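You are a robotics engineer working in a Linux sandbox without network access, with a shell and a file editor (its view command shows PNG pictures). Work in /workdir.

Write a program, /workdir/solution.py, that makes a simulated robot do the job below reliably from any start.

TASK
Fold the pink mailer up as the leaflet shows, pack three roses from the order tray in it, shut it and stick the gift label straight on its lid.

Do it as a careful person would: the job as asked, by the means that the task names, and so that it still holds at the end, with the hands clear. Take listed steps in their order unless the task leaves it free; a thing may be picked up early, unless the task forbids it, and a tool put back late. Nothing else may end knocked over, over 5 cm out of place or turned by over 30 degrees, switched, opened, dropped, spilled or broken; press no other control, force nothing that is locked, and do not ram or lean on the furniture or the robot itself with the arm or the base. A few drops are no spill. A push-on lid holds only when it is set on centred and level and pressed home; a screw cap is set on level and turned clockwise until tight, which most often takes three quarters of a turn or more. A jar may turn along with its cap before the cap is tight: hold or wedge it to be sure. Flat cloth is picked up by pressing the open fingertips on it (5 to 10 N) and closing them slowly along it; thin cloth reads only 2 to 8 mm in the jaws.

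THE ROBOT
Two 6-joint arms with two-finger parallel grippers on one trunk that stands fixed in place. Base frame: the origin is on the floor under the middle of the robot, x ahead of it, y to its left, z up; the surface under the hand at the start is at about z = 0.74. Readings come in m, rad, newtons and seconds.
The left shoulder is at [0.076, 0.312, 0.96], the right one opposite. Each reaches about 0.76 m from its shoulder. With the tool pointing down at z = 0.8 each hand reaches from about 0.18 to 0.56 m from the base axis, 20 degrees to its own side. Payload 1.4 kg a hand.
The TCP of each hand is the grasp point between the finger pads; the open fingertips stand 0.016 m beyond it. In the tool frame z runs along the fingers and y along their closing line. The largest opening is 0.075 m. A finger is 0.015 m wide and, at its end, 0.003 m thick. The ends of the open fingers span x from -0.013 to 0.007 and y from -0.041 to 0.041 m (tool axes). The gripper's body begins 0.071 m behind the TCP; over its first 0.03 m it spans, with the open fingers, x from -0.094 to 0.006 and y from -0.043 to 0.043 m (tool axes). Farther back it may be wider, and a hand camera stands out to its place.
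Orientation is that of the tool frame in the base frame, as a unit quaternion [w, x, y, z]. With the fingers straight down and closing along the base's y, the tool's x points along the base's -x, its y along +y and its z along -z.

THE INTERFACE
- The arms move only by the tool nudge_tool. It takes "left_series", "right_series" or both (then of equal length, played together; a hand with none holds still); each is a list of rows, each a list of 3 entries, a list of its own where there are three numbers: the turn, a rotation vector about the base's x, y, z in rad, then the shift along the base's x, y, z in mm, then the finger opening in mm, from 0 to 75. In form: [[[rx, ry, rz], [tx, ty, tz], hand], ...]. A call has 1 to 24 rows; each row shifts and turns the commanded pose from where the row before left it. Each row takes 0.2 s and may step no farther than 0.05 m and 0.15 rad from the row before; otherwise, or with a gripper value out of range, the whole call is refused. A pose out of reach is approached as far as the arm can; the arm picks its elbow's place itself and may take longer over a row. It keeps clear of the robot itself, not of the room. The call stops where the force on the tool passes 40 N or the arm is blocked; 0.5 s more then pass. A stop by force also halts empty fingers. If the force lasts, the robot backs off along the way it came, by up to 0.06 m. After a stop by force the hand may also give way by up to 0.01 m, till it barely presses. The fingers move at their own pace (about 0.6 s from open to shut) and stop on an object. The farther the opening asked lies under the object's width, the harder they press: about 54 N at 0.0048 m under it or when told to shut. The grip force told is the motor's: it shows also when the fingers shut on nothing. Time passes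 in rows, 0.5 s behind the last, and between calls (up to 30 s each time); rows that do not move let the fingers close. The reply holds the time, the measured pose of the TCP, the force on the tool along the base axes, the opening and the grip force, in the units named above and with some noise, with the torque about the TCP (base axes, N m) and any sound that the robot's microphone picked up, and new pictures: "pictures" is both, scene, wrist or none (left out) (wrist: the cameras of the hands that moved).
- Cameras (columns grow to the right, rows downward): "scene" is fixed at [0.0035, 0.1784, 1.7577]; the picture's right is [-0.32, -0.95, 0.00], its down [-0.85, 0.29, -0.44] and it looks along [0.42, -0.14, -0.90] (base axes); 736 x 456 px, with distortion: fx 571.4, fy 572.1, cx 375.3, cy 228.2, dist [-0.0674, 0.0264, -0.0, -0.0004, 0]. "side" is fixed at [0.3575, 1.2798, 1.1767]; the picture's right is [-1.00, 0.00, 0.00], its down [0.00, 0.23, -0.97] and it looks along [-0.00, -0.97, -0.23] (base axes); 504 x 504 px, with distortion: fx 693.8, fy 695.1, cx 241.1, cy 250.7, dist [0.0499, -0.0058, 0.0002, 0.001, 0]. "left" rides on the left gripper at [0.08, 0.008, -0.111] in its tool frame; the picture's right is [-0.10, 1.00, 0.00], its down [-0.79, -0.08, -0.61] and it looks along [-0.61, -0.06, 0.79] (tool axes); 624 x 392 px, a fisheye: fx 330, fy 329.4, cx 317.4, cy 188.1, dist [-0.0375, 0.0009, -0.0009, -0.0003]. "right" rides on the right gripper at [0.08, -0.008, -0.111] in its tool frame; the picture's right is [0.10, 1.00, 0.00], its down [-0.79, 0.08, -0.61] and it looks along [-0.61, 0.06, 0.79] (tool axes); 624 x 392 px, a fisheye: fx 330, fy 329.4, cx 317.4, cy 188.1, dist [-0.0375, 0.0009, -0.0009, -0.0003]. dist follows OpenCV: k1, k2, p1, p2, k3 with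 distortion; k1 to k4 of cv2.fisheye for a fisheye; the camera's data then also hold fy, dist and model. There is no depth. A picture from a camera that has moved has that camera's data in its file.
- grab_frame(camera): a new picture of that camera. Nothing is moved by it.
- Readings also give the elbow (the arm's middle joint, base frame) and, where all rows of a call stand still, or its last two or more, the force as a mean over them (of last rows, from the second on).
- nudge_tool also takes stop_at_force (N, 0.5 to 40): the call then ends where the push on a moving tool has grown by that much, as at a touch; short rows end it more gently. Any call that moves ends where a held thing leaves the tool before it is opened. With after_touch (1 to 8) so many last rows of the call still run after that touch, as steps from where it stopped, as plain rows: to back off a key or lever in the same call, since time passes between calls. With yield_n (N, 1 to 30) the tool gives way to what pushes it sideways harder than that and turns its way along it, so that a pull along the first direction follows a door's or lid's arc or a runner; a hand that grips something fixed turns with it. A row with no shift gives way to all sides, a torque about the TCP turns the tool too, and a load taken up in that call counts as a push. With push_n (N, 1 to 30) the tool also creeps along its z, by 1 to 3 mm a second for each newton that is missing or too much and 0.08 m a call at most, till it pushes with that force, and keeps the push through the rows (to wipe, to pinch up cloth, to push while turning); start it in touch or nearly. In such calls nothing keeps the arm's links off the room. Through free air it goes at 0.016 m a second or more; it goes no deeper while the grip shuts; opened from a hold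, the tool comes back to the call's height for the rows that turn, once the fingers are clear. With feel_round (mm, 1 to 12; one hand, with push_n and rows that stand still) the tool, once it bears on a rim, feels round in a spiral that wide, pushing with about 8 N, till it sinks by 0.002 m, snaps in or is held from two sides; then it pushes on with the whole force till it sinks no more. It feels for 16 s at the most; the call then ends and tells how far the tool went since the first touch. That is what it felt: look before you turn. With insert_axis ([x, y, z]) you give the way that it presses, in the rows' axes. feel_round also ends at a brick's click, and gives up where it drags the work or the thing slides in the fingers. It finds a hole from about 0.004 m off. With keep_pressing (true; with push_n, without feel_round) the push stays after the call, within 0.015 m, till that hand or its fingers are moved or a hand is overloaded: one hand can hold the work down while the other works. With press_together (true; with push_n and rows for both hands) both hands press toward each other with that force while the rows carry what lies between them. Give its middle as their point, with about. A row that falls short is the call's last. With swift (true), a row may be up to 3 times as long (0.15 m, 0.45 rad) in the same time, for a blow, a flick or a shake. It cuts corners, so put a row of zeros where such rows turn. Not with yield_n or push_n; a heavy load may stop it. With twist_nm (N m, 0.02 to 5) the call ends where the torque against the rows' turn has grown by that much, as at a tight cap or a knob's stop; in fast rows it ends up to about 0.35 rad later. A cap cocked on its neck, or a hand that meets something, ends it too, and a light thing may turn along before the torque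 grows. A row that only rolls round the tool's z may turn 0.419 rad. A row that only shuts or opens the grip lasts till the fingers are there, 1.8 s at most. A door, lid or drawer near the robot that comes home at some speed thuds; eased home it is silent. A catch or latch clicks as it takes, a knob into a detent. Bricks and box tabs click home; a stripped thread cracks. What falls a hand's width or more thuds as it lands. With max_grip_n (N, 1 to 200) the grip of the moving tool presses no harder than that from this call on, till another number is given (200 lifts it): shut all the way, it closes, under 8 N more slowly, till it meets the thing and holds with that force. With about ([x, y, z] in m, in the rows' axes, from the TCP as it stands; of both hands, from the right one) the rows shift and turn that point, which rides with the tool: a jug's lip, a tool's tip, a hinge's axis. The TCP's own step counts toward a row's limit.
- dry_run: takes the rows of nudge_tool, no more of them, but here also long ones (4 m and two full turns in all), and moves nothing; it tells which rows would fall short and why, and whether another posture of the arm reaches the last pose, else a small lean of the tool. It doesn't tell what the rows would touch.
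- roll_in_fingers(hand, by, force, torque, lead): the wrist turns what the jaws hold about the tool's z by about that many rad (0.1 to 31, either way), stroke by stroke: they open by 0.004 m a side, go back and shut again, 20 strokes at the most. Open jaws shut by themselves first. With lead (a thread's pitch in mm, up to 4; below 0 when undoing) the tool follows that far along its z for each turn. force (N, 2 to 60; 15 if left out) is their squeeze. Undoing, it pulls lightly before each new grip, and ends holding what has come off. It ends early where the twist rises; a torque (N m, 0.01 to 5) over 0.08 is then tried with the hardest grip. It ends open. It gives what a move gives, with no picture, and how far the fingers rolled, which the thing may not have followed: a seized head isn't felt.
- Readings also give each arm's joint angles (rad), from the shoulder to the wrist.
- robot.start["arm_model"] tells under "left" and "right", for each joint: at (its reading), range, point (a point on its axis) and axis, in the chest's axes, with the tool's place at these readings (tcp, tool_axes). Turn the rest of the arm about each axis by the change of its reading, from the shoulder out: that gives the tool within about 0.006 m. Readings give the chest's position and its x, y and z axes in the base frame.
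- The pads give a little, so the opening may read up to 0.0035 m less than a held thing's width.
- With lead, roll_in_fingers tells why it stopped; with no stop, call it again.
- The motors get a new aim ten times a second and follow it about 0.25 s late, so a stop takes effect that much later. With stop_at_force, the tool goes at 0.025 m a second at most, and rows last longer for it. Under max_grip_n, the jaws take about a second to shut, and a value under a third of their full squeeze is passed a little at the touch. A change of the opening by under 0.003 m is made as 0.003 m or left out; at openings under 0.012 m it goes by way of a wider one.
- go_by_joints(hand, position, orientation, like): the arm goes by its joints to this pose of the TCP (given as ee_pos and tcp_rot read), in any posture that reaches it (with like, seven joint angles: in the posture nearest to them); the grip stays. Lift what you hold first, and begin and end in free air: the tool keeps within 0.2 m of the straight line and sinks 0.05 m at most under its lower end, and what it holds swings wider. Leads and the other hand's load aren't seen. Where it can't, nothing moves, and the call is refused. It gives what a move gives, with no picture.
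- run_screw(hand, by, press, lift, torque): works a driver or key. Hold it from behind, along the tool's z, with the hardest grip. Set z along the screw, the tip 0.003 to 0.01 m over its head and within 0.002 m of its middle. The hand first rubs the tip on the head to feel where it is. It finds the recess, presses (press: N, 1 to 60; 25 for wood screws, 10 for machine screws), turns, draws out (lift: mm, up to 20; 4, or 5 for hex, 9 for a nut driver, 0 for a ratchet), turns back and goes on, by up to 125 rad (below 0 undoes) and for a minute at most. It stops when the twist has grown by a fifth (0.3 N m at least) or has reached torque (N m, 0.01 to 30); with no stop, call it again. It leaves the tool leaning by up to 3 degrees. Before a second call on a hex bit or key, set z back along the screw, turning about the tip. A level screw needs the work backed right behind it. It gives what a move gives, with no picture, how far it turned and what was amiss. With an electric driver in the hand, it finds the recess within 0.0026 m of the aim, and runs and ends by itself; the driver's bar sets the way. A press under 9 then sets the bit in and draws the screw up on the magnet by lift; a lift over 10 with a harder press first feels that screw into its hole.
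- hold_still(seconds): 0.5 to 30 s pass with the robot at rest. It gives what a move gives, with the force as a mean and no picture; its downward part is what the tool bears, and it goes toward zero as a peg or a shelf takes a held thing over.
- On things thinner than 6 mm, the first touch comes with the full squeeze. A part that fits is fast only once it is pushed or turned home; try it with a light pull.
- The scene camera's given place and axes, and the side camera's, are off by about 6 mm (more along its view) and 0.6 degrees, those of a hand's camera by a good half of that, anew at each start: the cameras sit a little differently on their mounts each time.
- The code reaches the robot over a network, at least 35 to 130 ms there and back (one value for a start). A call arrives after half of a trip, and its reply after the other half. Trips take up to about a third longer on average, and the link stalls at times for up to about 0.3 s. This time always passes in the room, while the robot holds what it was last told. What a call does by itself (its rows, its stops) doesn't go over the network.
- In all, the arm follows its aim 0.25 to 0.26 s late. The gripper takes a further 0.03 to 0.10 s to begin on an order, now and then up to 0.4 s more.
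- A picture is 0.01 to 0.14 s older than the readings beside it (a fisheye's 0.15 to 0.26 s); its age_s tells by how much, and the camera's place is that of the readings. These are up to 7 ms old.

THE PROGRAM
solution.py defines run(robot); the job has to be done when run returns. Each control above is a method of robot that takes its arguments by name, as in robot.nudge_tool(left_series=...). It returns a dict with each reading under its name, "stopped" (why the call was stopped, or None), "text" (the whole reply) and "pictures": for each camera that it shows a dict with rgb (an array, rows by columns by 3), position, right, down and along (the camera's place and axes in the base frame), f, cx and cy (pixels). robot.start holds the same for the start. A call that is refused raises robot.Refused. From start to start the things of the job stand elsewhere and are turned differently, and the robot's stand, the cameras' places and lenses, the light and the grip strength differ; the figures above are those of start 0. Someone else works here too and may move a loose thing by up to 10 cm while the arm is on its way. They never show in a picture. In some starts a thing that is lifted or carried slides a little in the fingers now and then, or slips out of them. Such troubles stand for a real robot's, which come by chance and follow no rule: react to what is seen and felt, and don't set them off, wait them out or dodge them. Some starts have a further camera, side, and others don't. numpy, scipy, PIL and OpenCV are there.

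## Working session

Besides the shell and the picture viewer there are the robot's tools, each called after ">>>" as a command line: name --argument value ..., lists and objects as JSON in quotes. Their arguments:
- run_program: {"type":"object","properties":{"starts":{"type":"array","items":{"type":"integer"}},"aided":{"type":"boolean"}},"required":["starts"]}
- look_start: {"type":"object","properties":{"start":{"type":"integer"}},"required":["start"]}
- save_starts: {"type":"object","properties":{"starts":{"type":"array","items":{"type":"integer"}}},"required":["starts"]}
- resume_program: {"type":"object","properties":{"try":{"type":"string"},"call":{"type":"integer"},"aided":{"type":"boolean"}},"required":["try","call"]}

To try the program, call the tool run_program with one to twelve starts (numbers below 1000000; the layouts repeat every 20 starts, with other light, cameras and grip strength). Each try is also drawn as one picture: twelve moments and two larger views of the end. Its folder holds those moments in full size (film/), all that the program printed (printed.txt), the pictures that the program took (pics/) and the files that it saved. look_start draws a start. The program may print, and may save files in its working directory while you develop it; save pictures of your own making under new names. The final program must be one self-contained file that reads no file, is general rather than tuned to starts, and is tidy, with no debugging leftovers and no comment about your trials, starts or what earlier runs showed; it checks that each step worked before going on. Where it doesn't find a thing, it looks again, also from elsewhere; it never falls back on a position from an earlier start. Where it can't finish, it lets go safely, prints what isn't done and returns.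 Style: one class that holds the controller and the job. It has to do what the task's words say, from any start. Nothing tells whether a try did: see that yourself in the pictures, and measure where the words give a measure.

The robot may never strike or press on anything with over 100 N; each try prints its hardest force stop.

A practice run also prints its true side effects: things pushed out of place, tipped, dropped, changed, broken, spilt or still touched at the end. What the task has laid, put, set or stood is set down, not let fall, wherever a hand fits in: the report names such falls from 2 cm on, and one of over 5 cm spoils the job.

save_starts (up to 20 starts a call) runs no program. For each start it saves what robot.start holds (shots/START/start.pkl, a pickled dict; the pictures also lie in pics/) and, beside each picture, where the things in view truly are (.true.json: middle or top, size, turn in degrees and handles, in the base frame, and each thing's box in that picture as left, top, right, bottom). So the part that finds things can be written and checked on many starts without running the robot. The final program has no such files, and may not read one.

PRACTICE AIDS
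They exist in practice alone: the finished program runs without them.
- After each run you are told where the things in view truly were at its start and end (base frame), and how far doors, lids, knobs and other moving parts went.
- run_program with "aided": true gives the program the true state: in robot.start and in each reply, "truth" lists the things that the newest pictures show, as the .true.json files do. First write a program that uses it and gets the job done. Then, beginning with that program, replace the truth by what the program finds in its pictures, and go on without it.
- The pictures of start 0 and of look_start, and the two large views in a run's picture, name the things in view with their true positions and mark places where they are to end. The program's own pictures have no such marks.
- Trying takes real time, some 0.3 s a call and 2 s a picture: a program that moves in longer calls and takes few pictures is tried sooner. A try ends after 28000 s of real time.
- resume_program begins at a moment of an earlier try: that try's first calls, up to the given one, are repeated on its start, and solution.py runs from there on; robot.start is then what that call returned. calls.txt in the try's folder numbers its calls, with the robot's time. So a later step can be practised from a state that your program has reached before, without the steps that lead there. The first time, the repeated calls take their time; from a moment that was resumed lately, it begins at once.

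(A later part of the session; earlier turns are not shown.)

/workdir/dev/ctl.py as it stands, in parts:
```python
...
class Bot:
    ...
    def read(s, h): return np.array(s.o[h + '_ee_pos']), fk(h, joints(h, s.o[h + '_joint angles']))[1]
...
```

>>> run_program --starts '[0,2,7,8,13,17,18]' --aided true

```text
start 0: the program ran to its end; ended at 1349 s after 668 calls; force stops 0; side effects: none; picture: runs/078_start0/film.png
truly, at the start (base frame, m): pink mailer middle [0.305, -0.104, 0.741], turned -70.0 degrees; rose middle [0.549, 0.34, 0.769], turned -79.0 degrees; pink mailer inside top [0.308, -0.103, 0.743], turned -70.0 degrees; rose middle [0.47, 0.244, 0.769], turned 141.0 degrees; rose middle [0.476, 0.32, 0.769], turned -149.0 degrees; gift label middle [0.432, -0.339, 0.815], turned -123.0 degrees; pink mailer front wall middle [0.227, -0.132, 0.741], turned to -0.0 degrees (shut 90.0, open 0.0); pink mailer left front ear middle [0.192, -0.029, 0.741], turned to -0.0 degrees (shut 90.0, open 0.0); pink mailer left outer wall middle [0.265, 0.006, 0.741], turned to 0.0 degrees (shut 90.0, open 0.0); pink mailer left wall top middle [0.254, 0.036, 0.741], turned to -0.0 degrees (shut 90.0, open 0.0); pink mailer back wall middle [0.382, -0.076, 0.741], turned to -0.0 degrees (shut 90.0, open 0.0); pink mailer left back ear middle [0.344, 0.026, 0.741], turned to 0.0 degrees (shut 90.0, open 0.0); pink mailer left inner wall middle [0.244, 0.066, 0.741], turned to -0.0 degrees (shut 90.0, open 0.0); pink mailer right front ear middle [0.265, -0.234, 0.741], turned to -0.0 degrees (shut 90.0, open 0.0); pink mailer right outer wall middle [0.344, -0.214, 0.741], turned to 0.0 degrees (shut 90.0, open 0.0); pink mailer right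 back ear middle [0.418, -0.179, 0.741], turned to 0.0 degrees (shut 90.0, open 0.0)
truly, at the end (base frame, m): pink mailer middle [0.366, -0.199, 0.741], turned -105.0 degrees; rose middle [0.396, -0.203, 0.768], turned -115.0 degrees; pink mailer inside top [0.37, -0.2, 0.743], turned -105.0 degrees; rose middle [0.349, -0.241, 0.768], turned 86.0 degrees; rose middle [0.368, -0.157, 0.768], turned 63.0 degrees; gift label middle [0.359, -0.212, 0.798], turned -103.0 degrees; pink mailer left wall top middle [0.388, -0.117, 0.799], turned to 82.8 degrees (shut 90.0, open 0.0); pink mailer lid middle [0.366, -0.199, 0.796], turned to 91.3 degrees (shut 90.0, open 0.0); pink mailer left lid wing middle [0.386, -0.127, 0.775], turned to 95.6 degrees (shut 90.0, open 0.0); pink mailer left inner wall middle [0.387, -0.121, 0.771], turned to 96.4 degrees (shut 90.0, open 0.0); pink mailer left outer wall middle [0.389, -0.114, 0.77], turned to 89.6 degrees (shut 90.0, open 0.0); pink mailer left back ear middle [0.417, -0.125, 0.768], turned to 89.5 degrees (shut 90.0, open 0.0); pink mailer left front ear middle [0.358, -0.109, 0.769], turned to 89.6 degrees (shut 90.0, open 0.0); pink mailer back wall middle [0.418, -0.213, 0.77], turned to 91.2 degrees (shut 90.0, open 0.0); pink mailer tuck flap middle [0.316, -0.186, 0.769], turned to 88.2 degrees (shut 90.0, open 0.0); pink mailer front wall middle [0.313, -0.185, 0.77], turned to 89.2 degrees (shut 90.0, open 0.0)
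truly, parts that move: pink mailer front wall turns from 90 (shut) to 0 (open) degrees: -0 at the start, -0 to 89.6 on the way, 89.2 at the end; pink mailer left front ear turns from 90 (shut) to 0 (open) degrees: -0 at the start, -0 to 166.9 on the way, 89.6 at the end; pink mailer left outer wall turns from 90 (shut) to 0 (open) degrees: 0 at the start, -0.2 to 90.4 on the way, 89.6 at the end; pink mailer left wall top turns from 90 (shut) to 0 (open) degrees: -0 at the start, -0 to 95.2 on the way, 82.8 at the end; pink mailer back wall turns from 90 (shut) to 0 (open) degrees: -0 at the start, -0 to 161.8 on the way, 91.2 at the end; pink mailer left back ear turns from 90 (shut) to 0 (open) degrees: 0 at the start, -76.5 to 143.7 on the way, 89.5 at the end; pink mailer left inner wall turns from 90 (shut) to 0 (open) degrees: -0 at the start, -0.1 to 99.1 on the way, 96.4 at the end; pink mailer right front ear turns from 90 (shut) to 0 (open) degrees: -0 at the start, -0 to 167.4 on the way, 89.7 at the end

start 2: the program ran to its end; ended at 1193 s after 649 calls; force stops 0; side effects: none; picture: runs/078_start2/film.png
truly, at the start (base frame, m): pink mailer middle [0.458, -0.218, 0.741], turned -107.0 degrees; rose middle [0.418, 0.192, 0.769], turned 40.0 degrees; pink mailer inside top [0.462, -0.22, 0.743], turned -107.0 degrees; rose middle [0.472, 0.139, 0.769], turned -30.0 degrees; rose middle [0.541, 0.172, 0.769], turned -100.0 degrees; gift label middle [0.563, -0.477, 0.815], turned -81.0 degrees; pink mailer right front ear middle [0.349, -0.299, 0.741], turned to -0.0 degrees (shut 90.0, open 0.0); pink mailer front wall middle [0.379, -0.195, 0.741], turned to -0.0 degrees (shut 90.0, open 0.0); pink mailer right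 outer wall middle [0.424, -0.33, 0.741], turned to 0.0 degrees (shut 90.0, open 0.0); pink mailer right wall top middle [0.415, -0.361, 0.741], turned to -0.0 degrees (shut 90.0, open 0.0); pink mailer right inner wall middle [0.405, -0.391, 0.741], turned to -0.0 degrees (shut 90.0, open 0.0); pink mailer left front ear middle [0.412, -0.091, 0.741], turned to -0.0 degrees (shut 90.0, open 0.0); pink mailer right back ear middle [0.504, -0.346, 0.741], turned to 0.0 degrees (shut 90.0, open 0.0); pink mailer left outer wall middle [0.492, -0.107, 0.741], turned to 0.0 degrees (shut 90.0, open 0.0); pink mailer back wall middle [0.537, -0.242, 0.741], turned to -0.0 degrees (shut 90.0, open 0.0); pink mailer left wall top middle [0.501, -0.076, 0.741], turned to -0.0 degrees (shut 90.0, open 0.0)
truly, at the end (base frame, m): pink mailer middle [0.403, -0.11, 0.741], turned -108.0 degrees; rose middle [0.43, -0.117, 0.768], turned -144.0 degrees; pink mailer inside top [0.406, -0.111, 0.743], turned -108.0 degrees; rose middle [0.381, -0.153, 0.768], turned -129.0 degrees; gift label middle [0.399, -0.118, 0.798], turned -102.0 degrees; pink mailer lid middle [0.403, -0.11, 0.796], turned to 91.4 degrees (shut 90.0, open 0.0); pink mailer left wall top middle [0.428, -0.029, 0.799], turned to 83.1 degrees (shut 90.0, open 0.0); pink mailer left lid wing middle [0.426, -0.039, 0.775], turned to 95.6 degrees (shut 90.0, open 0.0); pink mailer left inner wall middle [0.427, -0.033, 0.771], turned to 96.2 degrees (shut 90.0, open 0.0); pink mailer back wall middle [0.453, -0.126, 0.77], turned to 91.2 degrees (shut 90.0, open 0.0); pink mailer left outer wall middle [0.429, -0.026, 0.77], turned to 89.6 degrees (shut 90.0, open 0.0); pink mailer left back ear middle [0.457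, -0.038, 0.768], turned to 89.5 degrees (shut 90.0, open 0.0); pink mailer tuck flap middle [0.354, -0.095, 0.769], turned to 88.2 degrees (shut 90.0, open 0.0); pink mailer front wall middle [0.351, -0.094, 0.77], turned to 89.3 degrees (shut 90.0, open 0.0); pink mailer left front ear middle [0.399, -0.02, 0.769], turned to 89.7 degrees (shut 90.0, open 0.0); pink mailer right wall top middle [0.377, -0.191, 0.799], turned to 79.8 degrees (shut 90.0, open 0.0)
truly, parts that move: pink mailer right front ear turns from 90 (shut) to 0 (open) degrees: -0 at the start, -0 to 167.5 on the way, 89.5 at the end; pink mailer front wall turns from 90 (shut) to 0 (open) degrees: -0 at the start, -0 to 89.6 on the way, 89.3 at the end; pink mailer right outer wall turns from 90 (shut) to 0 (open) degrees: 0 at the start, -0.1 to 90.4 on the way, 89.6 at the end; pink mailer right wall top turns from 90 (shut) to 0 (open) degrees: -0 at the start, -0 to 88.8 on the way, 79.8 at the end; pink mailer right inner wall turns from 90 (shut) to 0 (open) degrees: -0 at the start, -0 to 106.2 on the way, 99.3 at the end; pink mailer left front ear turns from 90 (shut) to 0 (open) degrees: -0 at the start, -0 to 166 on the way, 89.7 at the end; pink mailer right back ear turns from 90 (shut) to 0 (open) degrees: 0 at the start, -76.5 to 151.4 on the way, 89.5 at the end; pink mailer left outer wall turns from 90 (shut) to 0 (open) degrees: 0 at the start, -0.9 to 90.4 on the way, 89.6 at the end

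start 7: the program ran to its end; ended at 1278 s after 660 calls; force stops 0; side effects: none; picture: runs/078_start7/film.png
truly, at the start (base frame, m): pink mailer middle [0.29, -0.092, 0.741], turned -101.0 degrees; rose middle [0.49, 0.16, 0.769], turned 74.0 degrees; pink mailer inside top [0.294, -0.093, 0.743], turned -101.0 degrees; rose middle [0.45, 0.095, 0.769], turned 144.0 degrees; rose middle [0.441, 0.219, 0.769], turned 4.0 degrees; gift label middle [0.434, -0.478, 0.815], turned -96.0 degrees; pink mailer right outer wall middle [0.268, -0.207, 0.741], turned to 0.0 degrees (shut 90.0, open 0.0); pink mailer right back ear middle [0.349, -0.214, 0.741], turned to 0.0 degrees (shut 90.0, open 0.0); pink mailer back wall middle [0.371, -0.107, 0.741], turned to -0.0 degrees (shut 90.0, open 0.0); pink mailer right wall top middle [0.262, -0.238, 0.741], turned to -0.0 degrees (shut 90.0, open 0.0); pink mailer right front ear middle [0.19, -0.183, 0.741], turned to -0.0 degrees (shut 90.0, open 0.0); pink mailer front wall middle [0.209, -0.077, 0.741], turned to -0.0 degrees (shut 90.0, open 0.0); pink mailer right inner wall middle [0.256, -0.269, 0.741], turned to -0.0 degrees (shut 90.0, open 0.0); pink mailer right lid wing middle [0.433, -0.219, 0.741], turned to 0.0 degrees (shut 90.0, open 0.0); pink mailer lid middle [0.45, -0.122, 0.741], turned to -0.0 degrees (shut 90.0, open 0.0); pink mailer left outer wall middle [0.312, 0.023, 0.741], turned to 0.0 degrees (shut 90.0, open 0.0)
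truly, at the end (base frame, m): pink mailer middle [0.438, -0.168, 0.741], turned -117.0 degrees; rose middle [0.46, -0.178, 0.768], turned 90.0 degrees; pink mailer inside top [0.441, -0.17, 0.743], turned -117.0 degrees; rose middle [0.444, -0.137, 0.768], turned 61.0 degrees; gift label middle [0.429, -0.184, 0.798], turned -117.0 degrees; pink mailer lid middle [0.438, -0.169, 0.796], turned to 91.5 degrees (shut 90.0, open 0.0); pink mailer left wall top middle [0.476, -0.092, 0.799], turned to 81.3 degrees (shut 90.0, open 0.0); pink mailer left lid wing middle [0.472, -0.102, 0.776], turned to 96.9 degrees (shut 90.0, open 0.0); pink mailer left inner wall middle [0.474, -0.096, 0.772], turned to 97.9 degrees (shut 90.0, open 0.0); pink mailer left outer wall middle [0.478, -0.089, 0.77], turned to 89.6 degrees (shut 90.0, open 0.0); pink mailer tuck flap middle [0.392, -0.145, 0.769], turned to 88.1 degrees (shut 90.0, open 0.0); pink mailer left front ear middle [0.449, -0.079, 0.769], turned to 89.6 degrees (shut 90.0, open 0.0); pink mailer front wall middle [0.389, -0.144, 0.77], turned to 89.4 degrees (shut 90.0, open 0.0); pink mailer left back ear middle [0.503, -0.106, 0.768], turned to 89.5 degrees (shut 90.0, open 0.0); pink mailer back wall middle [0.485, -0.193, 0.77], turned to 91.1 degrees (shut 90.0, open 0.0); pink mailer right wall top middle [0.399, -0.244, 0.799], turned to 79.8 degrees (shut 90.0, open 0.0)
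truly, parts that move: pink mailer right outer wall turns from 90 (shut) to 0 (open) degrees: 0 at the start, -0.1 to 90.4 on the way, 89.6 at the end; pink mailer right back ear turns from 90 (shut) to 0 (open) degrees: 0 at the start, -71.8 to 145 on the way, 89.5 at the end; pink mailer back wall turns from 90 (shut) to 0 (open) degrees: -0 at the start, -0 to 160.6 on the way, 91.1 at the end; pink mailer right wall top turns from 90 (shut) to 0 (open) degrees: -0 at the start, -0 to 98.1 on the way, 79.8 at the end; pink mailer right front ear turns from 90 (shut) to 0 (open) degrees: -0 at the start, -0 to 166.6 on the way, 89.7 at the end; pink mailer front wall turns from 90 (shut) to 0 (open) degrees: -0 at the start, -0 to 90.6 on the way, 89.4 at the end; pink mailer right inner wall turns from 90 (shut) to 0 (open) degrees: -0 at the start, -0 to 109.4 on the way, 99.4 at the end; pink mailer right lid wing turns from 90 (shut) to 0 (open) degrees: 0 at the start, -0.4 to 172 on the way, 97.2 at the end

start 8: the program ran to its end; ended at 298 s after 171 calls; force stops 1, the hardest at 42 N; side effects: gift mailer is still touched; gift mailer left back ear is still touched; picture: runs/078_start8/film.png
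truly, at the start (base frame, m): pink mailer middle [0.316, 0.025, 0.741], turned -112.0 degrees; rose middle [0.421, 0.285, 0.769], turned 130.0 degrees; pink mailer inside top [0.32, 0.023, 0.743], turned -112.0 degrees; rose middle [0.442, 0.407, 0.769], turned -10.0 degrees; rose middle [0.475, 0.338, 0.769], turned 60.0 degrees; gift label middle [0.408, -0.345, 0.815], turned -66.0 degrees; pink mailer right outer wall middle [0.272, -0.084, 0.741], turned to 0.0 degrees (shut 90.0, open 0.0); pink mailer front wall middle [0.24, 0.055, 0.741], turned to -0.0 degrees (shut 90.0, open 0.0); pink mailer right front ear middle [0.2, -0.046, 0.741], turned to -0.0 degrees (shut 90.0, open 0.0); pink mailer right wall top middle [0.26, -0.113, 0.741], turned to -0.0 degrees (shut 90.0, open 0.0); pink mailer right back ear middle [0.351, -0.106, 0.741], turned to 0.0 degrees (shut 90.0, open 0.0); pink mailer back wall middle [0.393, -0.006, 0.741], turned to -0.0 degrees (shut 90.0, open 0.0); pink mailer right inner wall middle [0.249, -0.142, 0.741], turned to -0.0 degrees (shut 90.0, open 0.0); pink mailer left front ear middle [0.281, 0.156, 0.741], turned to -0.0 degrees (shut 90.0, open 0.0); pink mailer left outer wall middle [0.359, 0.133, 0.741], turned to 0.0 degrees (shut 90.0, open 0.0); pink mailer left back ear middle [0.432, 0.095, 0.741], turned to 0.0 degrees (shut 90.0, open 0.0)
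truly, at the end (base frame, m): pink mailer middle [0.305, -0.003, 0.741], turned -94.0 degrees; rose middle [0.421, 0.285, 0.769], turned 130.0 degrees; pink mailer inside top [0.309, -0.003, 0.743], turned -94.0 degrees; rose middle [0.442, 0.407, 0.769], turned -10.0 degrees; rose middle [0.475, 0.338, 0.769], turned 60.0 degrees; gift label middle [0.408, -0.345, 0.815], turned -66.0 degrees; pink mailer left back ear middle [0.369, 0.088, 0.776], turned to 65.0 degrees (shut 90.0, open 0.0); pink mailer back wall middle [0.379, -0.008, 0.762], turned to 46.5 degrees (shut 90.0, open 0.0); pink mailer left outer wall middle [0.313, 0.114, 0.742], turned to 0.0 degrees (shut 90.0, open 0.0); pink mailer left wall top middle [0.315, 0.146, 0.742], turned to 0.1 degrees (shut 90.0, open 0.0); pink mailer left inner wall middle [0.318, 0.177, 0.742], turned to -0.0 degrees (shut 90.0, open 0.0); pink mailer right outer wall middle [0.297, -0.12, 0.742], turned to 0.0 degrees (shut 90.0, open 0.0); pink mailer right back ear middle [0.37, -0.116, 0.761], turned to 0.1 degrees (shut 90.0, open 0.0); pink mailer left lid wing middle [0.443, 0.086, 0.82], turned to 0.1 degrees (shut 90.0, open 0.0); pink mailer front wall middle [0.223, 0.003, 0.742], turned to 0.0 degrees (shut 90.0, open 0.0); pink mailer lid middle [0.436, -0.012, 0.82], turned to -1.7 degrees (shut 90.0, open 0.0)
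truly, parts that move: pink mailer right outer wall turns from 90 (shut) to 0 (open) degrees: 0 at the start, 0 to 0 on the way, 0 at the end; pink mailer front wall turns from 90 (shut) to 0 (open) degrees: -0 at the start, -0 to -0 on the way, 0 at the end; pink mailer right front ear turns from 90 (shut) to 0 (open) degrees: -0 at the start, -0 to -0 on the way, 0 at the end; pink mailer right wall top turns from 90 (shut) to 0 (open) degrees: -0 at the start, -0 to 0.1 on the way, 0.1 at the end; pink mailer right back ear turns from 90 (shut) to 0 (open) degrees: 0 at the start, 0 to 0.1 on the way, 0.1 at the end; pink mailer back wall turns from 90 (shut) to 0 (open) degrees: -0 at the start, -0 to 46.5 on the way, 46.5 at the end; pink mailer right inner wall turns from 90 (shut) to 0 (open) degrees: -0 at the start, -0 to -0 on the way, -0 at the end; pink mailer left front ear turns from 90 (shut) to 0 (open) degrees: -0 at the start, -0 to -0 on the way, 0 at the end

start 13: the program ran to its end; ended at 1258 s after 663 calls; force stops 0; side effects: none; picture: runs/078_start13/film.png
truly, at the start (base frame, m): pink mailer middle [0.475, -0.11, 0.741], turned -105.0 degrees; rose middle [0.462, 0.287, 0.769], turned -73.0 degrees; pink mailer inside top [0.479, -0.111, 0.743], turned -105.0 degrees; rose middle [0.46, 0.363, 0.769], turned -3.0 degrees; rose middle [0.535, 0.263, 0.769], turned -143.0 degrees; gift label middle [0.571, -0.368, 0.815], turned -110.0 degrees; pink mailer left front ear middle [0.425, 0.016, 0.741], turned to -0.0 degrees (shut 90.0, open 0.0); pink mailer left inner wall middle [0.522, 0.064, 0.741], turned to -0.0 degrees (shut 90.0, open 0.0); pink mailer left wall top middle [0.514, 0.034, 0.741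], turned to -0.0 degrees (shut 90.0, open 0.0); pink mailer front wall middle [0.396, -0.088, 0.741], turned to -0.0 degrees (shut 90.0, open 0.0); pink mailer left outer wall middle [0.506, 0.003, 0.741], turned to 0.0 degrees (shut 90.0, open 0.0); order tray middle [0.48, 0.3, 0.746], turned 37.0 degrees; pink mailer right inner wall middle [0.428, -0.284, 0.741], turned to -0.0 degrees (shut 90.0, open 0.0); pink mailer right wall top middle [0.436, -0.254, 0.741], turned to -0.0 degrees (shut 90.0, open 0.0); pink mailer left back ear middle [0.582, -0.027, 0.741], turned to 0.0 degrees (shut 90.0, open 0.0); pink mailer right front ear middle [0.368, -0.193, 0.741], turned to -0.0 degrees (shut 90.0, open 0.0)
truly, at the end (base frame, m): pink mailer middle [0.405, -0.142, 0.741], turned -116.0 degrees; rose middle [0.433, -0.153, 0.768], turned -149.0 degrees; pink mailer inside top [0.409, -0.144, 0.743], turned -116.0 degrees; rose middle [0.384, -0.18, 0.768], turned -67.0 degrees; rose middle [0.421, -0.105, 0.768], turned -160.0 degrees; gift label middle [0.398, -0.159, 0.798], turned -115.0 degrees; pink mailer left wall top middle [0.443, -0.066, 0.799], turned to 82.0 degrees (shut 90.0, open 0.0); pink mailer lid middle [0.406, -0.142, 0.796], turned to 91.4 degrees (shut 90.0, open 0.0); pink mailer left lid wing middle [0.439, -0.075, 0.775], turned to 95.7 degrees (shut 90.0, open 0.0); pink mailer left inner wall middle [0.441, -0.069, 0.771], turned to 97.2 degrees (shut 90.0, open 0.0); pink mailer left outer wall middle [0.444, -0.063, 0.77], turned to 89.6 degrees (shut 90.0, open 0.0); pink mailer left front ear middle [0.415, -0.052, 0.769], turned to 89.6 degrees (shut 90.0, open 0.0); pink mailer tuck flap middle [0.359, -0.119, 0.769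], turned to 88.1 degrees (shut 90.0, open 0.0); pink mailer front wall middle [0.357, -0.118, 0.77], turned to 89.3 degrees (shut 90.0, open 0.0); pink mailer left back ear middle [0.47, -0.079, 0.768], turned to 89.5 degrees (shut 90.0, open 0.0); pink mailer back wall middle [0.453, -0.166, 0.77], turned to 91.1 degrees (shut 90.0, open 0.0)
truly, parts that move: pink mailer left front ear turns from 90 (shut) to 0 (open) degrees: -0 at the start, -0 to 164.9 on the way, 89.6 at the end; pink mailer left inner wall turns from 90 (shut) to 0 (open) degrees: -0 at the start, -0 to 104.6 on the way, 97.2 at the end; pink mailer left wall top turns from 90 (shut) to 0 (open) degrees: -0 at the start, -0 to 93.4 on the way, 82 at the end; pink mailer front wall turns from 90 (shut) to 0 (open) degrees: -0 at the start, -0 to 90.3 on the way, 89.3 at the end; pink mailer left outer wall turns from 90 (shut) to 0 (open) degrees: 0 at the start, -0.1 to 90.4 on the way, 89.6 at the end; pink mailer right inner wall turns from 90 (shut) to 0 (open) degrees: -0 at the start, -0 to 99.1 on the way, 97.8 at the end; pink mailer right wall top turns from 90 (shut) to 0 (open) degrees: -0 at the start, -0 to 98.3 on the way, 81.4 at the end; pink mailer left back ear turns from 90 (shut) to 0 (open) degrees: 0 at the start, -70 to 143.5 on the way, 89.5 at the end

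start 17: the program ran to its end; ended at 757 s after 382 calls; force stops 0; side effects: gift mailer is still touched; gift mailer left side is still touched; gift mailer left inner is still touched; picture: runs/078_start17/film.png
truly, at the start (base frame, m): pink mailer middle [0.417, 0.001, 0.741], turned -61.0 degrees; rose middle [0.578, 0.388, 0.769], turned 84.0 degrees; pink mailer inside top [0.421, 0.003, 0.743], turned -61.0 degrees; rose middle [0.521, 0.438, 0.769], turned 14.0 degrees; rose middle [0.55, 0.317, 0.769], turned 154.0 degrees; gift label middle [0.474, -0.327, 0.815], turned -88.0 degrees; label feeder middle [0.52, -0.326, 0.777], turned -88.0 degrees; pink mailer right front ear middle [0.4, -0.134, 0.741], turned to -0.0 degrees (shut 90.0, open 0.0); pink mailer right inner wall middle [0.506, -0.156, 0.741], turned to -0.0 degrees (shut 90.0, open 0.0); pink mailer right wall top middle [0.49, -0.129, 0.741], turned to -0.0 degrees (shut 90.0, open 0.0); order tray middle [0.557, 0.383, 0.746], turned -166.0 degrees; pink mailer left inner wall middle [0.328, 0.158, 0.741], turned to -0.0 degrees (shut 90.0, open 0.0); pink mailer right outer wall middle [0.475, -0.101, 0.741], turned to 0.0 degrees (shut 90.0, open 0.0); pink mailer front wall middle [0.346, -0.04, 0.741], turned to -0.0 degrees (shut 90.0, open 0.0)
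truly, at the end (base frame, m): pink mailer middle [0.442, 0.031, 0.741], turned -100.0 degrees; rose middle [0.578, 0.388, 0.769], turned 84.0 degrees; pink mailer inside top [0.446, 0.03, 0.743], turned -100.0 degrees; rose middle [0.521, 0.438, 0.769], turned 14.0 degrees; rose middle [0.55, 0.317, 0.769], turned 154.0 degrees; gift label middle [0.474, -0.327, 0.815], turned -88.0 degrees; pink mailer left front ear middle [0.425, 0.12, 0.77], turned to 89.8 degrees (shut 90.0, open 0.0); pink mailer left outer wall middle [0.457, 0.118, 0.77], turned to 90.3 degrees (shut 90.0, open 0.0); pink mailer left inner wall middle [0.456, 0.111, 0.771], turned to 98.4 degrees (shut 90.0, open 0.0); pink mailer left wall top middle [0.456, 0.114, 0.799], turned to 82.1 degrees (shut 90.0, open 0.0); pink mailer left back ear middle [0.487, 0.109, 0.769], turned to 89.8 degrees (shut 90.0, open 0.0); pink mailer front wall middle [0.387, 0.041, 0.77], turned to 86.3 degrees (shut 90.0, open 0.0); pink mailer back wall middle [0.496, 0.022, 0.77], turned to 88.6 degrees (shut 90.0, open 0.0); pink mailer left lid wing middle [0.514, 0.118, 0.852], turned to 0.0 degrees (shut 90.0, open 0.0); pink mailer lid middle [0.498, 0.021, 0.851], turned to -0.1 degrees (shut 90.0, open 0.0); pink mailer right front ear middle [0.393, -0.055, 0.77], turned to 70.8 degrees (shut 90.0, open 0.0)
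truly, parts that move: pink mailer right front ear turns from 90 (shut) to 0 (open) degrees: -0 at the start, -0 to 126.8 on the way, 70.8 at the end; pink mailer right inner wall turns from 90 (shut) to 0 (open) degrees: -0 at the start, -6.5 to 11.9 on the way, 2.2 at the end; pink mailer right wall top turns from 90 (shut) to 0 (open) degrees: -0 at the start, -0 to 82.1 on the way, 54 at the end; pink mailer left inner wall turns from 90 (shut) to 0 (open) degrees: -0 at the start, -0 to 110.1 on the way, 98.4 at the end; pink mailer right outer wall turns from 90 (shut) to 0 (open) degrees: 0 at the start, -0.6 to 90.4 on the way, 19.7 at the end; pink mailer front wall turns from 90 (shut) to 0 (open) degrees: -0 at the start, -0.2 to 87.2 on the way, 86.3 at the end; pink mailer left wall top turns from 90 (shut) to 0 (open) degrees: -0 at the start, -0 to 96 on the way, 82.1 at the end; pink mailer left back ear turns from 90 (shut) to 0 (open) degrees: 0 at the start, -76.8 to 143.8 on the way, 89.8 at the end

start 18: the program ran to its end; ended at 491 s after 271 calls; force stops 1, the hardest at 40 N; side effects: gift mailer front is still touched; gift mailer left side is still touched; gift mailer left inner is still touched; picture: runs/078_start18/film.png
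truly, at the start (base frame, m): pink mailer middle [0.405, -0.107, 0.741], turned -96.0 degrees; rose middle [0.407, 0.222, 0.769], turned 110.0 degrees; pink mailer inside top [0.409, -0.107, 0.743], turned -96.0 degrees; rose middle [0.451, 0.285, 0.769], turned 180.0 degrees; rose middle [0.524, 0.264, 0.769], turned -110.0 degrees; gift label middle [0.505, -0.383, 0.815], turned -83.0 degrees; pink mailer right front ear middle [0.312, -0.206, 0.741], turned to -0.0 degrees (shut 90.0, open 0.0); pink mailer right outer wall middle [0.392, -0.223, 0.741], turned to 0.0 degrees (shut 90.0, open 0.0); pink mailer front wall middle [0.323, -0.098, 0.741], turned to -0.0 degrees (shut 90.0, open 0.0); pink mailer right wall top middle [0.389, -0.255, 0.741], turned to -0.0 degrees (shut 90.0, open 0.0); pink mailer left front ear middle [0.335, 0.01, 0.741], turned to -0.0 degrees (shut 90.0, open 0.0); pink mailer right inner wall middle [0.385, -0.286, 0.741], turned to -0.0 degrees (shut 90.0, open 0.0); pink mailer left inner wall middle [0.424, 0.072, 0.741], turned to -0.0 degrees (shut 90.0, open 0.0); pink mailer right back ear middle [0.474, -0.223, 0.741], turned to 0.0 degrees (shut 90.0, open 0.0); pink mailer left wall top middle [0.42, 0.041, 0.741], turned to -0.0 degrees (shut 90.0, open 0.0); pink mailer back wall middle [0.487, -0.116, 0.741], turned to -0.0 degrees (shut 90.0, open 0.0)
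truly, at the end (base frame, m): pink mailer middle [0.369, -0.091, 0.741], turned -94.0 degrees; rose middle [0.415, 0.227, 0.769], turned 112.0 degrees; pink mailer inside top [0.373, -0.092, 0.743], turned -94.0 degrees; rose middle [0.455, 0.291, 0.769], turned -177.0 degrees; rose middle [0.529, 0.274, 0.769], turned -108.0 degrees; gift label middle [0.505, -0.383, 0.815], turned -83.0 degrees; pink mailer left front ear middle [0.343, -0.004, 0.77], turned to 89.6 degrees (shut 90.0, open 0.0); pink mailer left inner wall middle [0.375, -0.01, 0.773], turned to 109.4 degrees (shut 90.0, open 0.0); pink mailer left outer wall middle [0.375, -0.003, 0.77], turned to 90.1 degrees (shut 90.0, open 0.0); pink mailer left wall top middle [0.375, -0.007, 0.8], turned to 70.7 degrees (shut 90.0, open 0.0); pink mailer right front ear middle [0.306, -0.196, 0.769], turned to 1.5 degrees (shut 90.0, open 0.0); pink mailer left back ear middle [0.407, -0.009, 0.77], turned to 89.6 degrees (shut 90.0, open 0.0); pink mailer front wall middle [0.314, -0.087, 0.77], turned to 86.7 degrees (shut 90.0, open 0.0); pink mailer right outer wall middle [0.361, -0.208, 0.742], turned to 0.8 degrees (shut 90.0, open 0.0); pink mailer right wall top middle [0.358, -0.24, 0.742], turned to 1.3 degrees (shut 90.0, open 0.0); pink mailer left lid wing middle [0.437, 0.002, 0.851], turned to 0.1 degrees (shut 90.0, open 0.0)
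truly, parts that move: pink mailer right front ear turns from 90 (shut) to 0 (open) degrees: -0 at the start, -0 to 3.9 on the way, 1.5 at the end; pink mailer right outer wall turns from 90 (shut) to 0 (open) degrees: 0 at the start, -0.1 to 4.5 on the way, 0.8 at the end; pink mailer front wall turns from 90 (shut) to 0 (open) degrees: -0 at the start, -0 to 87 on the way, 86.7 at the end; pink mailer right wall top turns from 90 (shut) to 0 (open) degrees: -0 at the start, -0 to 2.9 on the way, 1.3 at the end; pink mailer left front ear turns from 90 (shut) to 0 (open) degrees: -0 at the start, -0 to 165.1 on the way, 89.6 at the end; pink mailer right inner wall turns from 90 (shut) to 0 (open) degrees: -0 at the start, -0 to -0 on the way, -0 at the end; pink mailer left inner wall turns from 90 (shut) to 0 (open) degrees: -0 at the start, -0.2 to 109.4 on the way, 109.4 at the end; pink mailer right back ear turns from 90 (shut) to 0 (open) degrees: 0 at the start, -76.5 to 0.1 on the way, -18.8 at the end
```

```bash
cd /workdir && cat > sm <<'E'
#!/usr/bin/env python3
import sys, glob, re, itertools
for d in sorted(x for p in sys.argv[1:] for x in glob.glob(f'/workdir/runs/{p}*')):
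    L = open(d + '/log.txt').read().split('\n'); who = [l.split()[2] for l in L if ' LOOK ' in l]
    usual = dict(fold_ear=2, pack_rose=3, shut_mailer=2, raise_walls=1)
    rep = [f'{k}x{n}' for k, g in itertools.groupby(who) if (n := len(list(g))) > usual.get(k, 1)]
    print(d.split('/')[-1], *rep, 'clicks', [l.split()[1] for l in L if 'click' in l], 'thuds', [l.split()[1] for l in L if 'thud' in l], 'hard places', [l.split()[-1] for l in L if l.startswith('place') and int(l.split(',')[-1][:-1]) > 150], *[l[:200] for l in L if l.startswith(('EXC', 'end', '   tight', 'Not'))])
E
chmod +x sm; ./sm 078; tail -14 runs/078_start8/log.txt | cut -c1-200; echo; tail -12 runs/078_start18/log.txt | cut -c1-200; echo; tail -42 runs/078_start17/log.txt | cut -c1-200
```

```text
078_start0 roll_side_wallx3 clicks ['240', '366'] thuds [] hard places ['[7448,306]'] end t 1349.3 cpu 49
078_start13 lay_out_blankx2 roll_side_wallx2 nudge_back_wallx2 clicks ['293', '374'] thuds [] hard places ['[1234,541]'] end t 1258.3 cpu 47
078_start17 pry_earx3 fold_earx3 roll_side_wallx3 clicks ['266'] thuds [] hard places [] EXC Failed('the right wall does not lock') ['fold_mailer:1358', 'lock_side:1333', 'until:894'] end t 757.0 cpu 29
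078_start18 lay_out_blankx2 clicks [] thuds [] hard places [] EXC Failed('the arm met something') ['fold_mailer:1356', 'lock_side:1333', 'until:892', '<lambda>:1333', 'roll_side_wall:1315', 'go:419', 'move:1585', 'move:414'] end t 490.8 cpu 21
078_start2 lay_out_blankx2 clicks ['271', '348'] thuds [] hard places ['[4086,308]', '[2465,413]'] end t 1193.1 cpu 43
078_start7 clicks ['272', '349'] thuds [] hard places ['[4441,232]', '[2698,373]'] end t 1277.5 cpu 48
078_start8 lay_out_blankx2 clicks [] thuds [] hard places [] EXC Failed('the arm met something') ['fold_mailer:1355', 'raise_walls:1280', 'until:892', 'lift_back_wall:1252', 'go:419', 'move:1585', 'move:414'] end t 297.8 cpu 18
153 LOOK raise_walls 
155 play l [73,142,10] d=[-4,0,-2] F=[0,0,1] g=49.8 
156 settle l [82,139,13] d=[5,-3,1] F=[-4,1,1] g=49.8 
157 settle l [74,145,11] d=[-3,3,-1] F=[3,-1,-2] g=49.8 
159 pry_ear l [77,144,36] d=[0,2,1] F=[4,-1,-1] g=49.8 l=1 lbe=20
160 travel l=0
165 LOOK pry_ear 
167 play l [71,96,26] d=[-1,2,6] F=[-2,1,5] g=2.0 lbe=65
168 settle l [71,96,26] d=[-1,2,7] F=[-9,5,7] g=2.0 
169 settle l [70,96,26] d=[-2,2,6] F=[-7,7,10] g=2.0 
170 grip l [71,96,26] d=[-1,2,7] F=[-8,7,10] g=2.0 
   !! 171 ['stopped in row 10 (left hand): the force on the tool passed its limit at 42 N (the readings are from after the stop); the commanded pose is now the measured one']
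EXC Failed('the arm met something') ['fold_mailer:1355', 'raise_walls:1280', 'until:892', 'lift_back_wall:1252', 'go:419', 'move:1585', 'move:414']
end t 297.8 cpu 18

258 travel box=[1,0,0]
263 LOOK nudge_back_wall 
264 travel l=1
265 tip_up r [-53,-57,31] d=[0,-1,1] F=[1,2,4] g=2.0 box=[2,-4,-1] fw=86 lift=6 row=3 rwt=3 tilt=6
   edge [4,-5,32]
266 roll_side_wall l [-6,197,6] d=[3,3,-2] F=[-2,5,2] g=0.0 box=[3,-5,-1] low=-1 rfe=2
267 roll_side_wall l [-4,191,23] d=[4,-2,1] F=[0,3,-3] g=0.0 box=[2,-7,-1] fw=87 lift=0 liw=7 low=12 lwt=8 row=1 rwt=1 tilt=0
267 roll_side_wall r [-52,-57,26] d=[1,-5,0] F=[-2,-6,11] g=2.0 
270 roll_side_wall l [-13,76,22] d=[-1,-2,3] F=[-2,0,10] g=14.3 box=[0,2,-1] bw=88 l=0 lbe=90 lfe=90 liw=100 low=90 lwt=72
   !! 271 ['stopped in row 7 (right hand): the force on the tool passed its limit at 40 N (the readings are from after the stop); the commanded pose is now the measured one']
EXC Failed('the arm met something') ['fold_mailer:1356', 'lock_side:1333', 'until:892', '<lambda>:1333', 'roll_side_wall:1315', 'go:419', 'move:1585', 'move:414']
end t 490.8 cpu 21

317 travel bw=88 fw=87 l=0
322 LOOK fold_ear 
323 travel l=1
324 tip_up l [-6,89,28] d=[0,4,-1] F=[3,-1,1] g=8.7 box=[1,2,2] lift=4 tilt=6
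   edge [5,3,33]
325 roll_side_wall r [-7,-200,6] d=[-1,-5,-2] F=[-2,-4,3] g=0.0 row=-1 rwt=0
326 roll_side_wall r [-3,-194,24] d=[3,0,2] F=[-1,-1,-4] g=0.0 box=[3,2,2] bw=90 l=-3 lift=0 riw=7 row=14 rwt=8 tilt=0
326 roll_side_wall l [-5,85,28] d=[1,4,0] F=[-4,3,13] g=8.7 
   !! 329 ['stopped in row 12 (right hand): the held thing left the tool; the commanded pose is now the measured one']
330 roll_side_wall r [-21,-83,39] d=[-9,-4,20] F=[-7,-4,16] g=12.5 box=[4,2,2] fw=84 l=-4 liw=99 rbe=89 rfe=88 riw=-6 row=83 rwt=10
331 roll_side_wall r [-19,-85,40] d=[-7,0,26] F=[-7,-3,22] g=5.5 rbe=90 rfe=90 row=90 rwt=4
333 roll_side_wall r [-18,-85,40] d=[-6,0,26] F=[-6,-3,23] g=5.5 box=[4,2,3] bw=88 fw=86
335 roll_side_wall r [-16,-84,41] d=[-4,1,27] F=[-6,-5,21] g=5.5 bw=86 fw=88 riw=-4 rwt=6
337 roll_side_wall r [-16,-85,41] d=[-4,0,27] F=[-8,-5,22] g=5.5 bw=89 fw=85 rwt=7
338 roll_side_wall r [-15,-83,40] d=[-3,2,26] F=[-8,-4,22] g=26.1 rbe=89 rfe=88 riw=-3 row=82 rwt=14
339 release r [-51,-85,72] d=[-1,0,-1] F=[2,2,-2] g=25.5 bw=87 rfe=83 riw=1 row=50 rwt=21
340 travel bw=88 fw=86 l=0
345 LOOK roll_side_wall 
346 travel bw=87 row=49
348 roll_side_wall r [-19,-83,42] d=[-7,-5,23] F=[-8,-5,20] g=15.1 bw=89 fw=83 liw=100 rbe=88 rfe=88 riw=2 row=80 rwt=25
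349 roll_side_wall r [-18,-81,44] d=[-6,4,30] F=[-6,-1,25] g=14.5 rbe=90 rfe=90 riw=-2 row=90 rwt=17
351 roll_side_wall r [-19,-82,43] d=[-7,3,29] F=[-6,-4,23] g=12.8 bw=87 fw=85 riw=-3 rwt=15
353 roll_side_wall r [-18,-82,43] d=[-6,3,29] F=[-7,-4,25] g=13.0 fw=87 riw=-2 rwt=14
   !! 354 ['stopped in row 16 (right hand): the held thing left the tool; the commanded pose is now the measured one']
355 roll_side_wall r [-17,-83,45] d=[-5,2,31] F=[-8,-3,25] g=10.7 riw=-4
356 roll_side_wall r [-17,-80,44] d=[-5,5,30] F=[-9,-2,23] g=25.8 rbe=89 rfe=89 row=86 rwt=18
357 release r [-49,-86,73] d=[2,-1,1] F=[2,3,-1] g=25.8 box=[-1,0,0] fw=86 rfe=88 riw=0 row=78 rwt=20
358 travel box=[-5,-57,4] lift=21 liw=99 rfe=78 riw=-1 row=33 rwt=12 tilt=24
363 LOOK roll_side_wall 
   !! 364 ['stopped in row 5 (left hand): the held thing left the tool; the commanded pose is now the measured one']
365 travel box=[-12,54,-6] bw=88 l=1 lift=0 liw=98 lwt=82 rfe=76 riw=1 rwt=20 tilt=0
367 roll_side_wall r [-17,-78,19] d=[-5,1,0] F=[-2,0,4] g=13.6 box=[-12,56,-6] bw=87 rbe=81 rfe=70 riw=12 row=16 rwt=61
368 roll_side_wall r [-14,-88,11] d=[-2,-3,-3] F=[1,2,3] g=2.9 box=[-11,57,-5] bw=88 fw=87 riw=5 row=4 rwt=81
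370 roll_side_wall r [-13,-87,10] d=[-1,-2,-4] F=[0,0,3] g=2.9 box=[-11,58,-5] fw=88 riw=6 rwt=80
372 roll_side_wall r [-13,-87,9] d=[-1,-2,-5] F=[0,1,4] g=2.9 fw=87 riw=5 row=3 rwt=82
374 roll_side_wall r [-15,-86,9] d=[-3,-1,-5] F=[0,0,3] g=2.9 bw=90 fw=85 row=2
375 roll_side_wall r [-16,-90,7] d=[-4,-5,-7] F=[0,0,3] g=26.1 box=[-12,59,-5] row=0 rwt=71
376 release r [-49,-84,74] d=[2,1,2] F=[3,1,-1] g=26.1 fw=86 rfe=71 riw=2 row=20 rwt=54
377 travel bw=89 l=0
382 LOOK roll_side_wall 
EXC Failed('the right wall does not lock') ['fold_mailer:1358', 'lock_side:1333', 'until:894']
end t 757.0 cpu 29
```

```bash
cd /workdir && grep -n -E "fold_ear|play r" runs/078_start17/log.txt | tail -12 | cut -c1-170; for n in 0 13 2 7; do echo == $n; grep -E "roll_side_wall [lr] \[-[12][0-9],|click|press [lr] \[-?[0-9],-?8" runs/078_start$n/log.txt | cut -c1-150 | sed -E 's/ (box|bw|fw|l|.[bf]e|tilt)=[^ ]*//g'; done
```

```text
80:228 fold_ear l [-9,150,66] d=[1,2,-2] F=[4,-2,-2] g=0.0 l=-1 lbe=82
82:234 LOOK fold_ear 
84:238 fold_ear l [8,150,69] d=[0,1,-2] F=[0,-1,-2] g=0.0 box=[2,-4,0] l=-1 lfe=41
86:244 LOOK fold_ear 
88:248 fold_ear l [10,147,68] d=[0,0,-3] F=[-1,-2,-2] g=0.0 bw=87 l=-4 lfe=98
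90:254 LOOK fold_ear 
118:304 play r [34,-66,19] d=[-6,-7,-9] F=[-4,-3,2] g=0.0 fw=88 rbe=142 row=0
119:306 fold_ear r [-9,-149,68] d=[1,0,0] F=[3,2,-2] g=0.0 bw=90 fw=87
121:312 LOOK fold_ear 
123:314 play r [-41,-81,18] d=[0,-23,-10] F=[1,-8,2] g=0.0 box=[-3,2,-2] bw=89 rbe=81 rfe=120
124:316 fold_ear r [5,-148,68] d=[-3,0,-3] F=[0,1,-3] g=0.0 fw=85 l=-1 rfe=127
126:322 LOOK fold_ear 
== 0
235 roll_side_wall l [-11,200,7] d=[1,3,-1] F=[1,4,2] g=0.0
   !! 240 ['heard: click, click']
240 roll_side_wall l [-16,80,14] d=[-4,2,-5] F=[3,-2,-1] g=12.9 liw=99 low=90 lwt=80
241 roll_side_wall l [-17,81,12] d=[-5,2,-7] F=[2,-4,-1] g=26.0 lwt=81
300 roll_side_wall r [-12,-199,5] d=[-2,-3,-3] F=[1,-4,3] g=0.0 row=0
301 roll_side_wall r [-10,-195,21] d=[0,0,-1] F=[0,-2,-3] g=0.0 lift=0 lwt=82 riw=6 row=13 rwt=7
304 roll_side_wall r [-15,-71,22] d=[-3,7,3] F=[-4,-3,12] g=19.1 riw=80 row=90 rwt=85
306 roll_side_wall r [-15,-80,22] d=[-3,5,8] F=[-5,-2,18] g=19.1 rwt=84
308 roll_side_wall r [-16,-88,30] d=[-4,-3,16] F=[-10,-5,28] g=15.4 riw=87 rwt=79
310 roll_side_wall r [-18,-88,29] d=[-6,-3,15] F=[-9,-5,28] g=13.9 liw=98 riw=97 rwt=74
312 roll_side_wall r [-16,-88,29] d=[-4,-3,15] F=[-9,-5,28] g=13.5 riw=98 rwt=73
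313 roll_side_wall r [-16,-86,11] d=[-4,-1,-3] F=[1,0,5] g=26.6 riw=88 row=89 rwt=78
323 roll_side_wall r [-15,-79,19] d=[-3,-1,0] F=[-2,0,6] g=13.2 riw=104 row=90 rwt=71
324 roll_side_wall r [-15,-86,16] d=[-3,-1,2] F=[-3,1,14] g=8.5 lwt=83 riw=111 rwt=69
326 roll_side_wall r [-11,-86,21] d=[1,-1,7] F=[-3,-2,16] g=8.9 riw=106 rwt=74
328 roll_side_wall r [-17,-86,14] d=[-5,-1,0] F=[-1,1,14] g=8.9 riw=102 rwt=78
330 roll_side_wall r [-18,-87,15] d=[-6,-2,1] F=[-2,-1,10] g=8.9 rwt=79
331 roll_side_wall r [-17,-88,10] d=[-5,-3,-4] F=[0,0,5] g=25.8 riw=101 rwt=78
342 press r [-1,-87,60] d=[-1,-2,-1] F=[0,0,16] g=0.0 riw=100 rwt=79
346 roll_side_wall r [-20,-81,15] d=[-8,-2,-4] F=[0,1,2] g=13.2
347 roll_side_wall r [-19,-85,13] d=[-7,0,-1] F=[-1,1,9] g=8.9 riw=101
349 roll_side_wall r [-19,-85,15] d=[-7,0,1] F=[-2,-2,11] g=8.9 rwt=80
351 roll_side_wall r [-19,-86,15] d=[-7,-1,1] F=[-2,-1,9] g=8.9 
353 roll_side_wall r [-19,-86,15] d=[-7,-1,1] F=[-1,-1,11] g=8.9 rwt=79
354 roll_side_wall r [-18,-86,9] d=[-6,-1,-5] F=[1,-1,4] g=25.8 rwt=78
   !! 366 ['heard: click, click']
366 press r [-3,-87,59] d=[-3,-1,-2] F=[-2,-1,16] g=0.0 riw=100 rwt=79
608 press l [-2,84,61] d=[-2,-1,0] F=[0,1,15] g=0.0 
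== 13
269 roll_side_wall l [-14,200,7] d=[-3,2,-1] F=[-1,4,3] g=0.0 lift=6
270 roll_side_wall l [-13,197,23] d=[-1,0,1] F=[0,3,-5] g=0.0 lift=0 liw=6 low=12 lwt=7 row=1 rwt=1
273 roll_side_wall l [-12,71,24] d=[0,-7,6] F=[-4,3,12] g=17.9 liw=84 low=90 lwt=82
274 roll_side_wall l [-11,81,24] d=[1,-4,10] F=[-4,2,12] g=17.9 
276 roll_side_wall l [-12,82,36] d=[0,-3,22] F=[-7,2,22] g=14.6 liw=87 lwt=79
278 roll_side_wall l [-13,82,36] d=[-1,-3,22] F=[-6,3,22] g=13.8 liw=92 lwt=77
280 roll_side_wall l [-14,83,35] d=[-2,-2,21] F=[-7,3,21] g=13.5 liw=94 lwt=75
281 roll_side_wall l [-15,82,6] d=[-3,-3,-8] F=[2,-2,4] g=26.5 liw=89 low=89 lwt=80
291 roll_side_wall l [-14,76,19] d=[-2,-3,0] F=[-2,0,6] g=12.5 liw=105 llw=-1 low=90 lwt=70
292 roll_side_wall l [-13,83,14] d=[-1,-2,0] F=[-1,-1,10] g=8.6 liw=101 lwt=80
   !! 293 ['heard: click, click']
294 roll_side_wall l [-13,84,13] d=[-1,-1,-1] F=[-3,0,8] g=8.6 liw=99 lwt=82
295 roll_side_wall l [-14,87,6] d=[-2,2,-8] F=[1,0,4] g=25.7 liw=98
370 roll_side_wall r [-10,-199,5] d=[-1,-4,-3] F=[1,-4,2] g=0.0 row=0
   !! 374 ['heard: click, click', 'stopped in row 12 (right hand): the held thing left the tool; the commanded pose is now the measured one']
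375 roll_side_wall r [-17,-79,14] d=[-5,-1,-5] F=[0,-2,-2] g=13.0 riw=98 row=90 rwt=81
376 roll_side_wall r [-18,-80,15] d=[-6,-2,-4] F=[1,2,-1] g=26.0
606 press l [-1,82,61] d=[-1,-3,0] F=[0,1,15] g=0.0 
== 2
269 roll_side_wall l [-13,78,19] d=[-1,-1,0] F=[-1,2,-2] g=13.3 liw=106 low=90 lwt=71
270 roll_side_wall l [-16,86,17] d=[-4,1,3] F=[-1,-1,10] g=8.6 liw=107 lwt=73
   !! 271 ['heard: click, click']
272 roll_side_wall l [-15,86,14] d=[-3,1,0] F=[-1,0,8] g=8.8 liw=100 lwt=81
273 roll_side_wall l [-16,88,8] d=[-4,3,-6] F=[0,0,4] g=25.7 liw=98
342 roll_side_wall r [-10,-200,7] d=[-1,-5,-1] F=[1,-5,-2] g=0.0 lift=5 row=0
343 roll_side_wall r [-10,-195,21] d=[-1,0,-1] F=[-1,-1,-2] g=0.0 lift=0 riw=6 row=13 rwt=7
347 roll_side_wall r [-14,-78,22] d=[-2,0,3] F=[-5,-2,15] g=11.7 riw=106 row=90 rwt=70
   !! 348 ['heard: click, click']
348 roll_side_wall r [-13,-84,19] d=[-1,1,5] F=[-7,0,20] g=8.8 lwt=83 riw=100 rwt=80
349 roll_side_wall r [-18,-86,10] d=[-6,-1,-4] F=[1,1,4] g=25.7 riw=99
590 press l [-1,84,59] d=[-1,-1,-2] F=[-2,1,16] g=0.0 
== 7
266 roll_side_wall l [-12,79,18] d=[0,0,-1] F=[0,0,-2] g=13.0 liw=107 low=90 lwt=70
267 roll_side_wall l [-16,84,15] d=[-4,-1,1] F=[0,-2,10] g=8.7 liw=109 lwt=71
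269 roll_side_wall l [-15,84,16] d=[-3,-1,2] F=[-2,1,8] g=8.7 liw=110 lwt=70
271 roll_side_wall l [-11,84,30] d=[1,-1,16] F=[-2,1,14] g=8.7 liw=104 lwt=76
   !! 272 ['heard: click, click']
273 roll_side_wall l [-14,84,14] d=[-2,-1,0] F=[-1,0,8] g=8.7 liw=99 lwt=81
274 roll_side_wall l [-15,89,5] d=[-3,4,-9] F=[0,0,4] g=25.8 liw=98
342 roll_side_wall r [-11,-196,6] d=[0,-2,-2] F=[0,-3,3] g=0.0 row=0
347 roll_side_wall r [-15,-80,16] d=[-3,-2,-3] F=[0,-1,-2] g=13.0 liw=98 riw=106 row=90 rwt=70
348 roll_side_wall r [-15,-88,15] d=[-3,-3,1] F=[-2,0,9] g=8.7 riw=109 rwt=71
   !! 349 ['heard: click, click']
351 roll_side_wall r [-14,-93,6] d=[-2,-8,-8] F=[1,0,5] g=25.8 riw=99
602 press l [0,85,57] d=[0,0,-4] F=[1,1,15] g=0.0 
```

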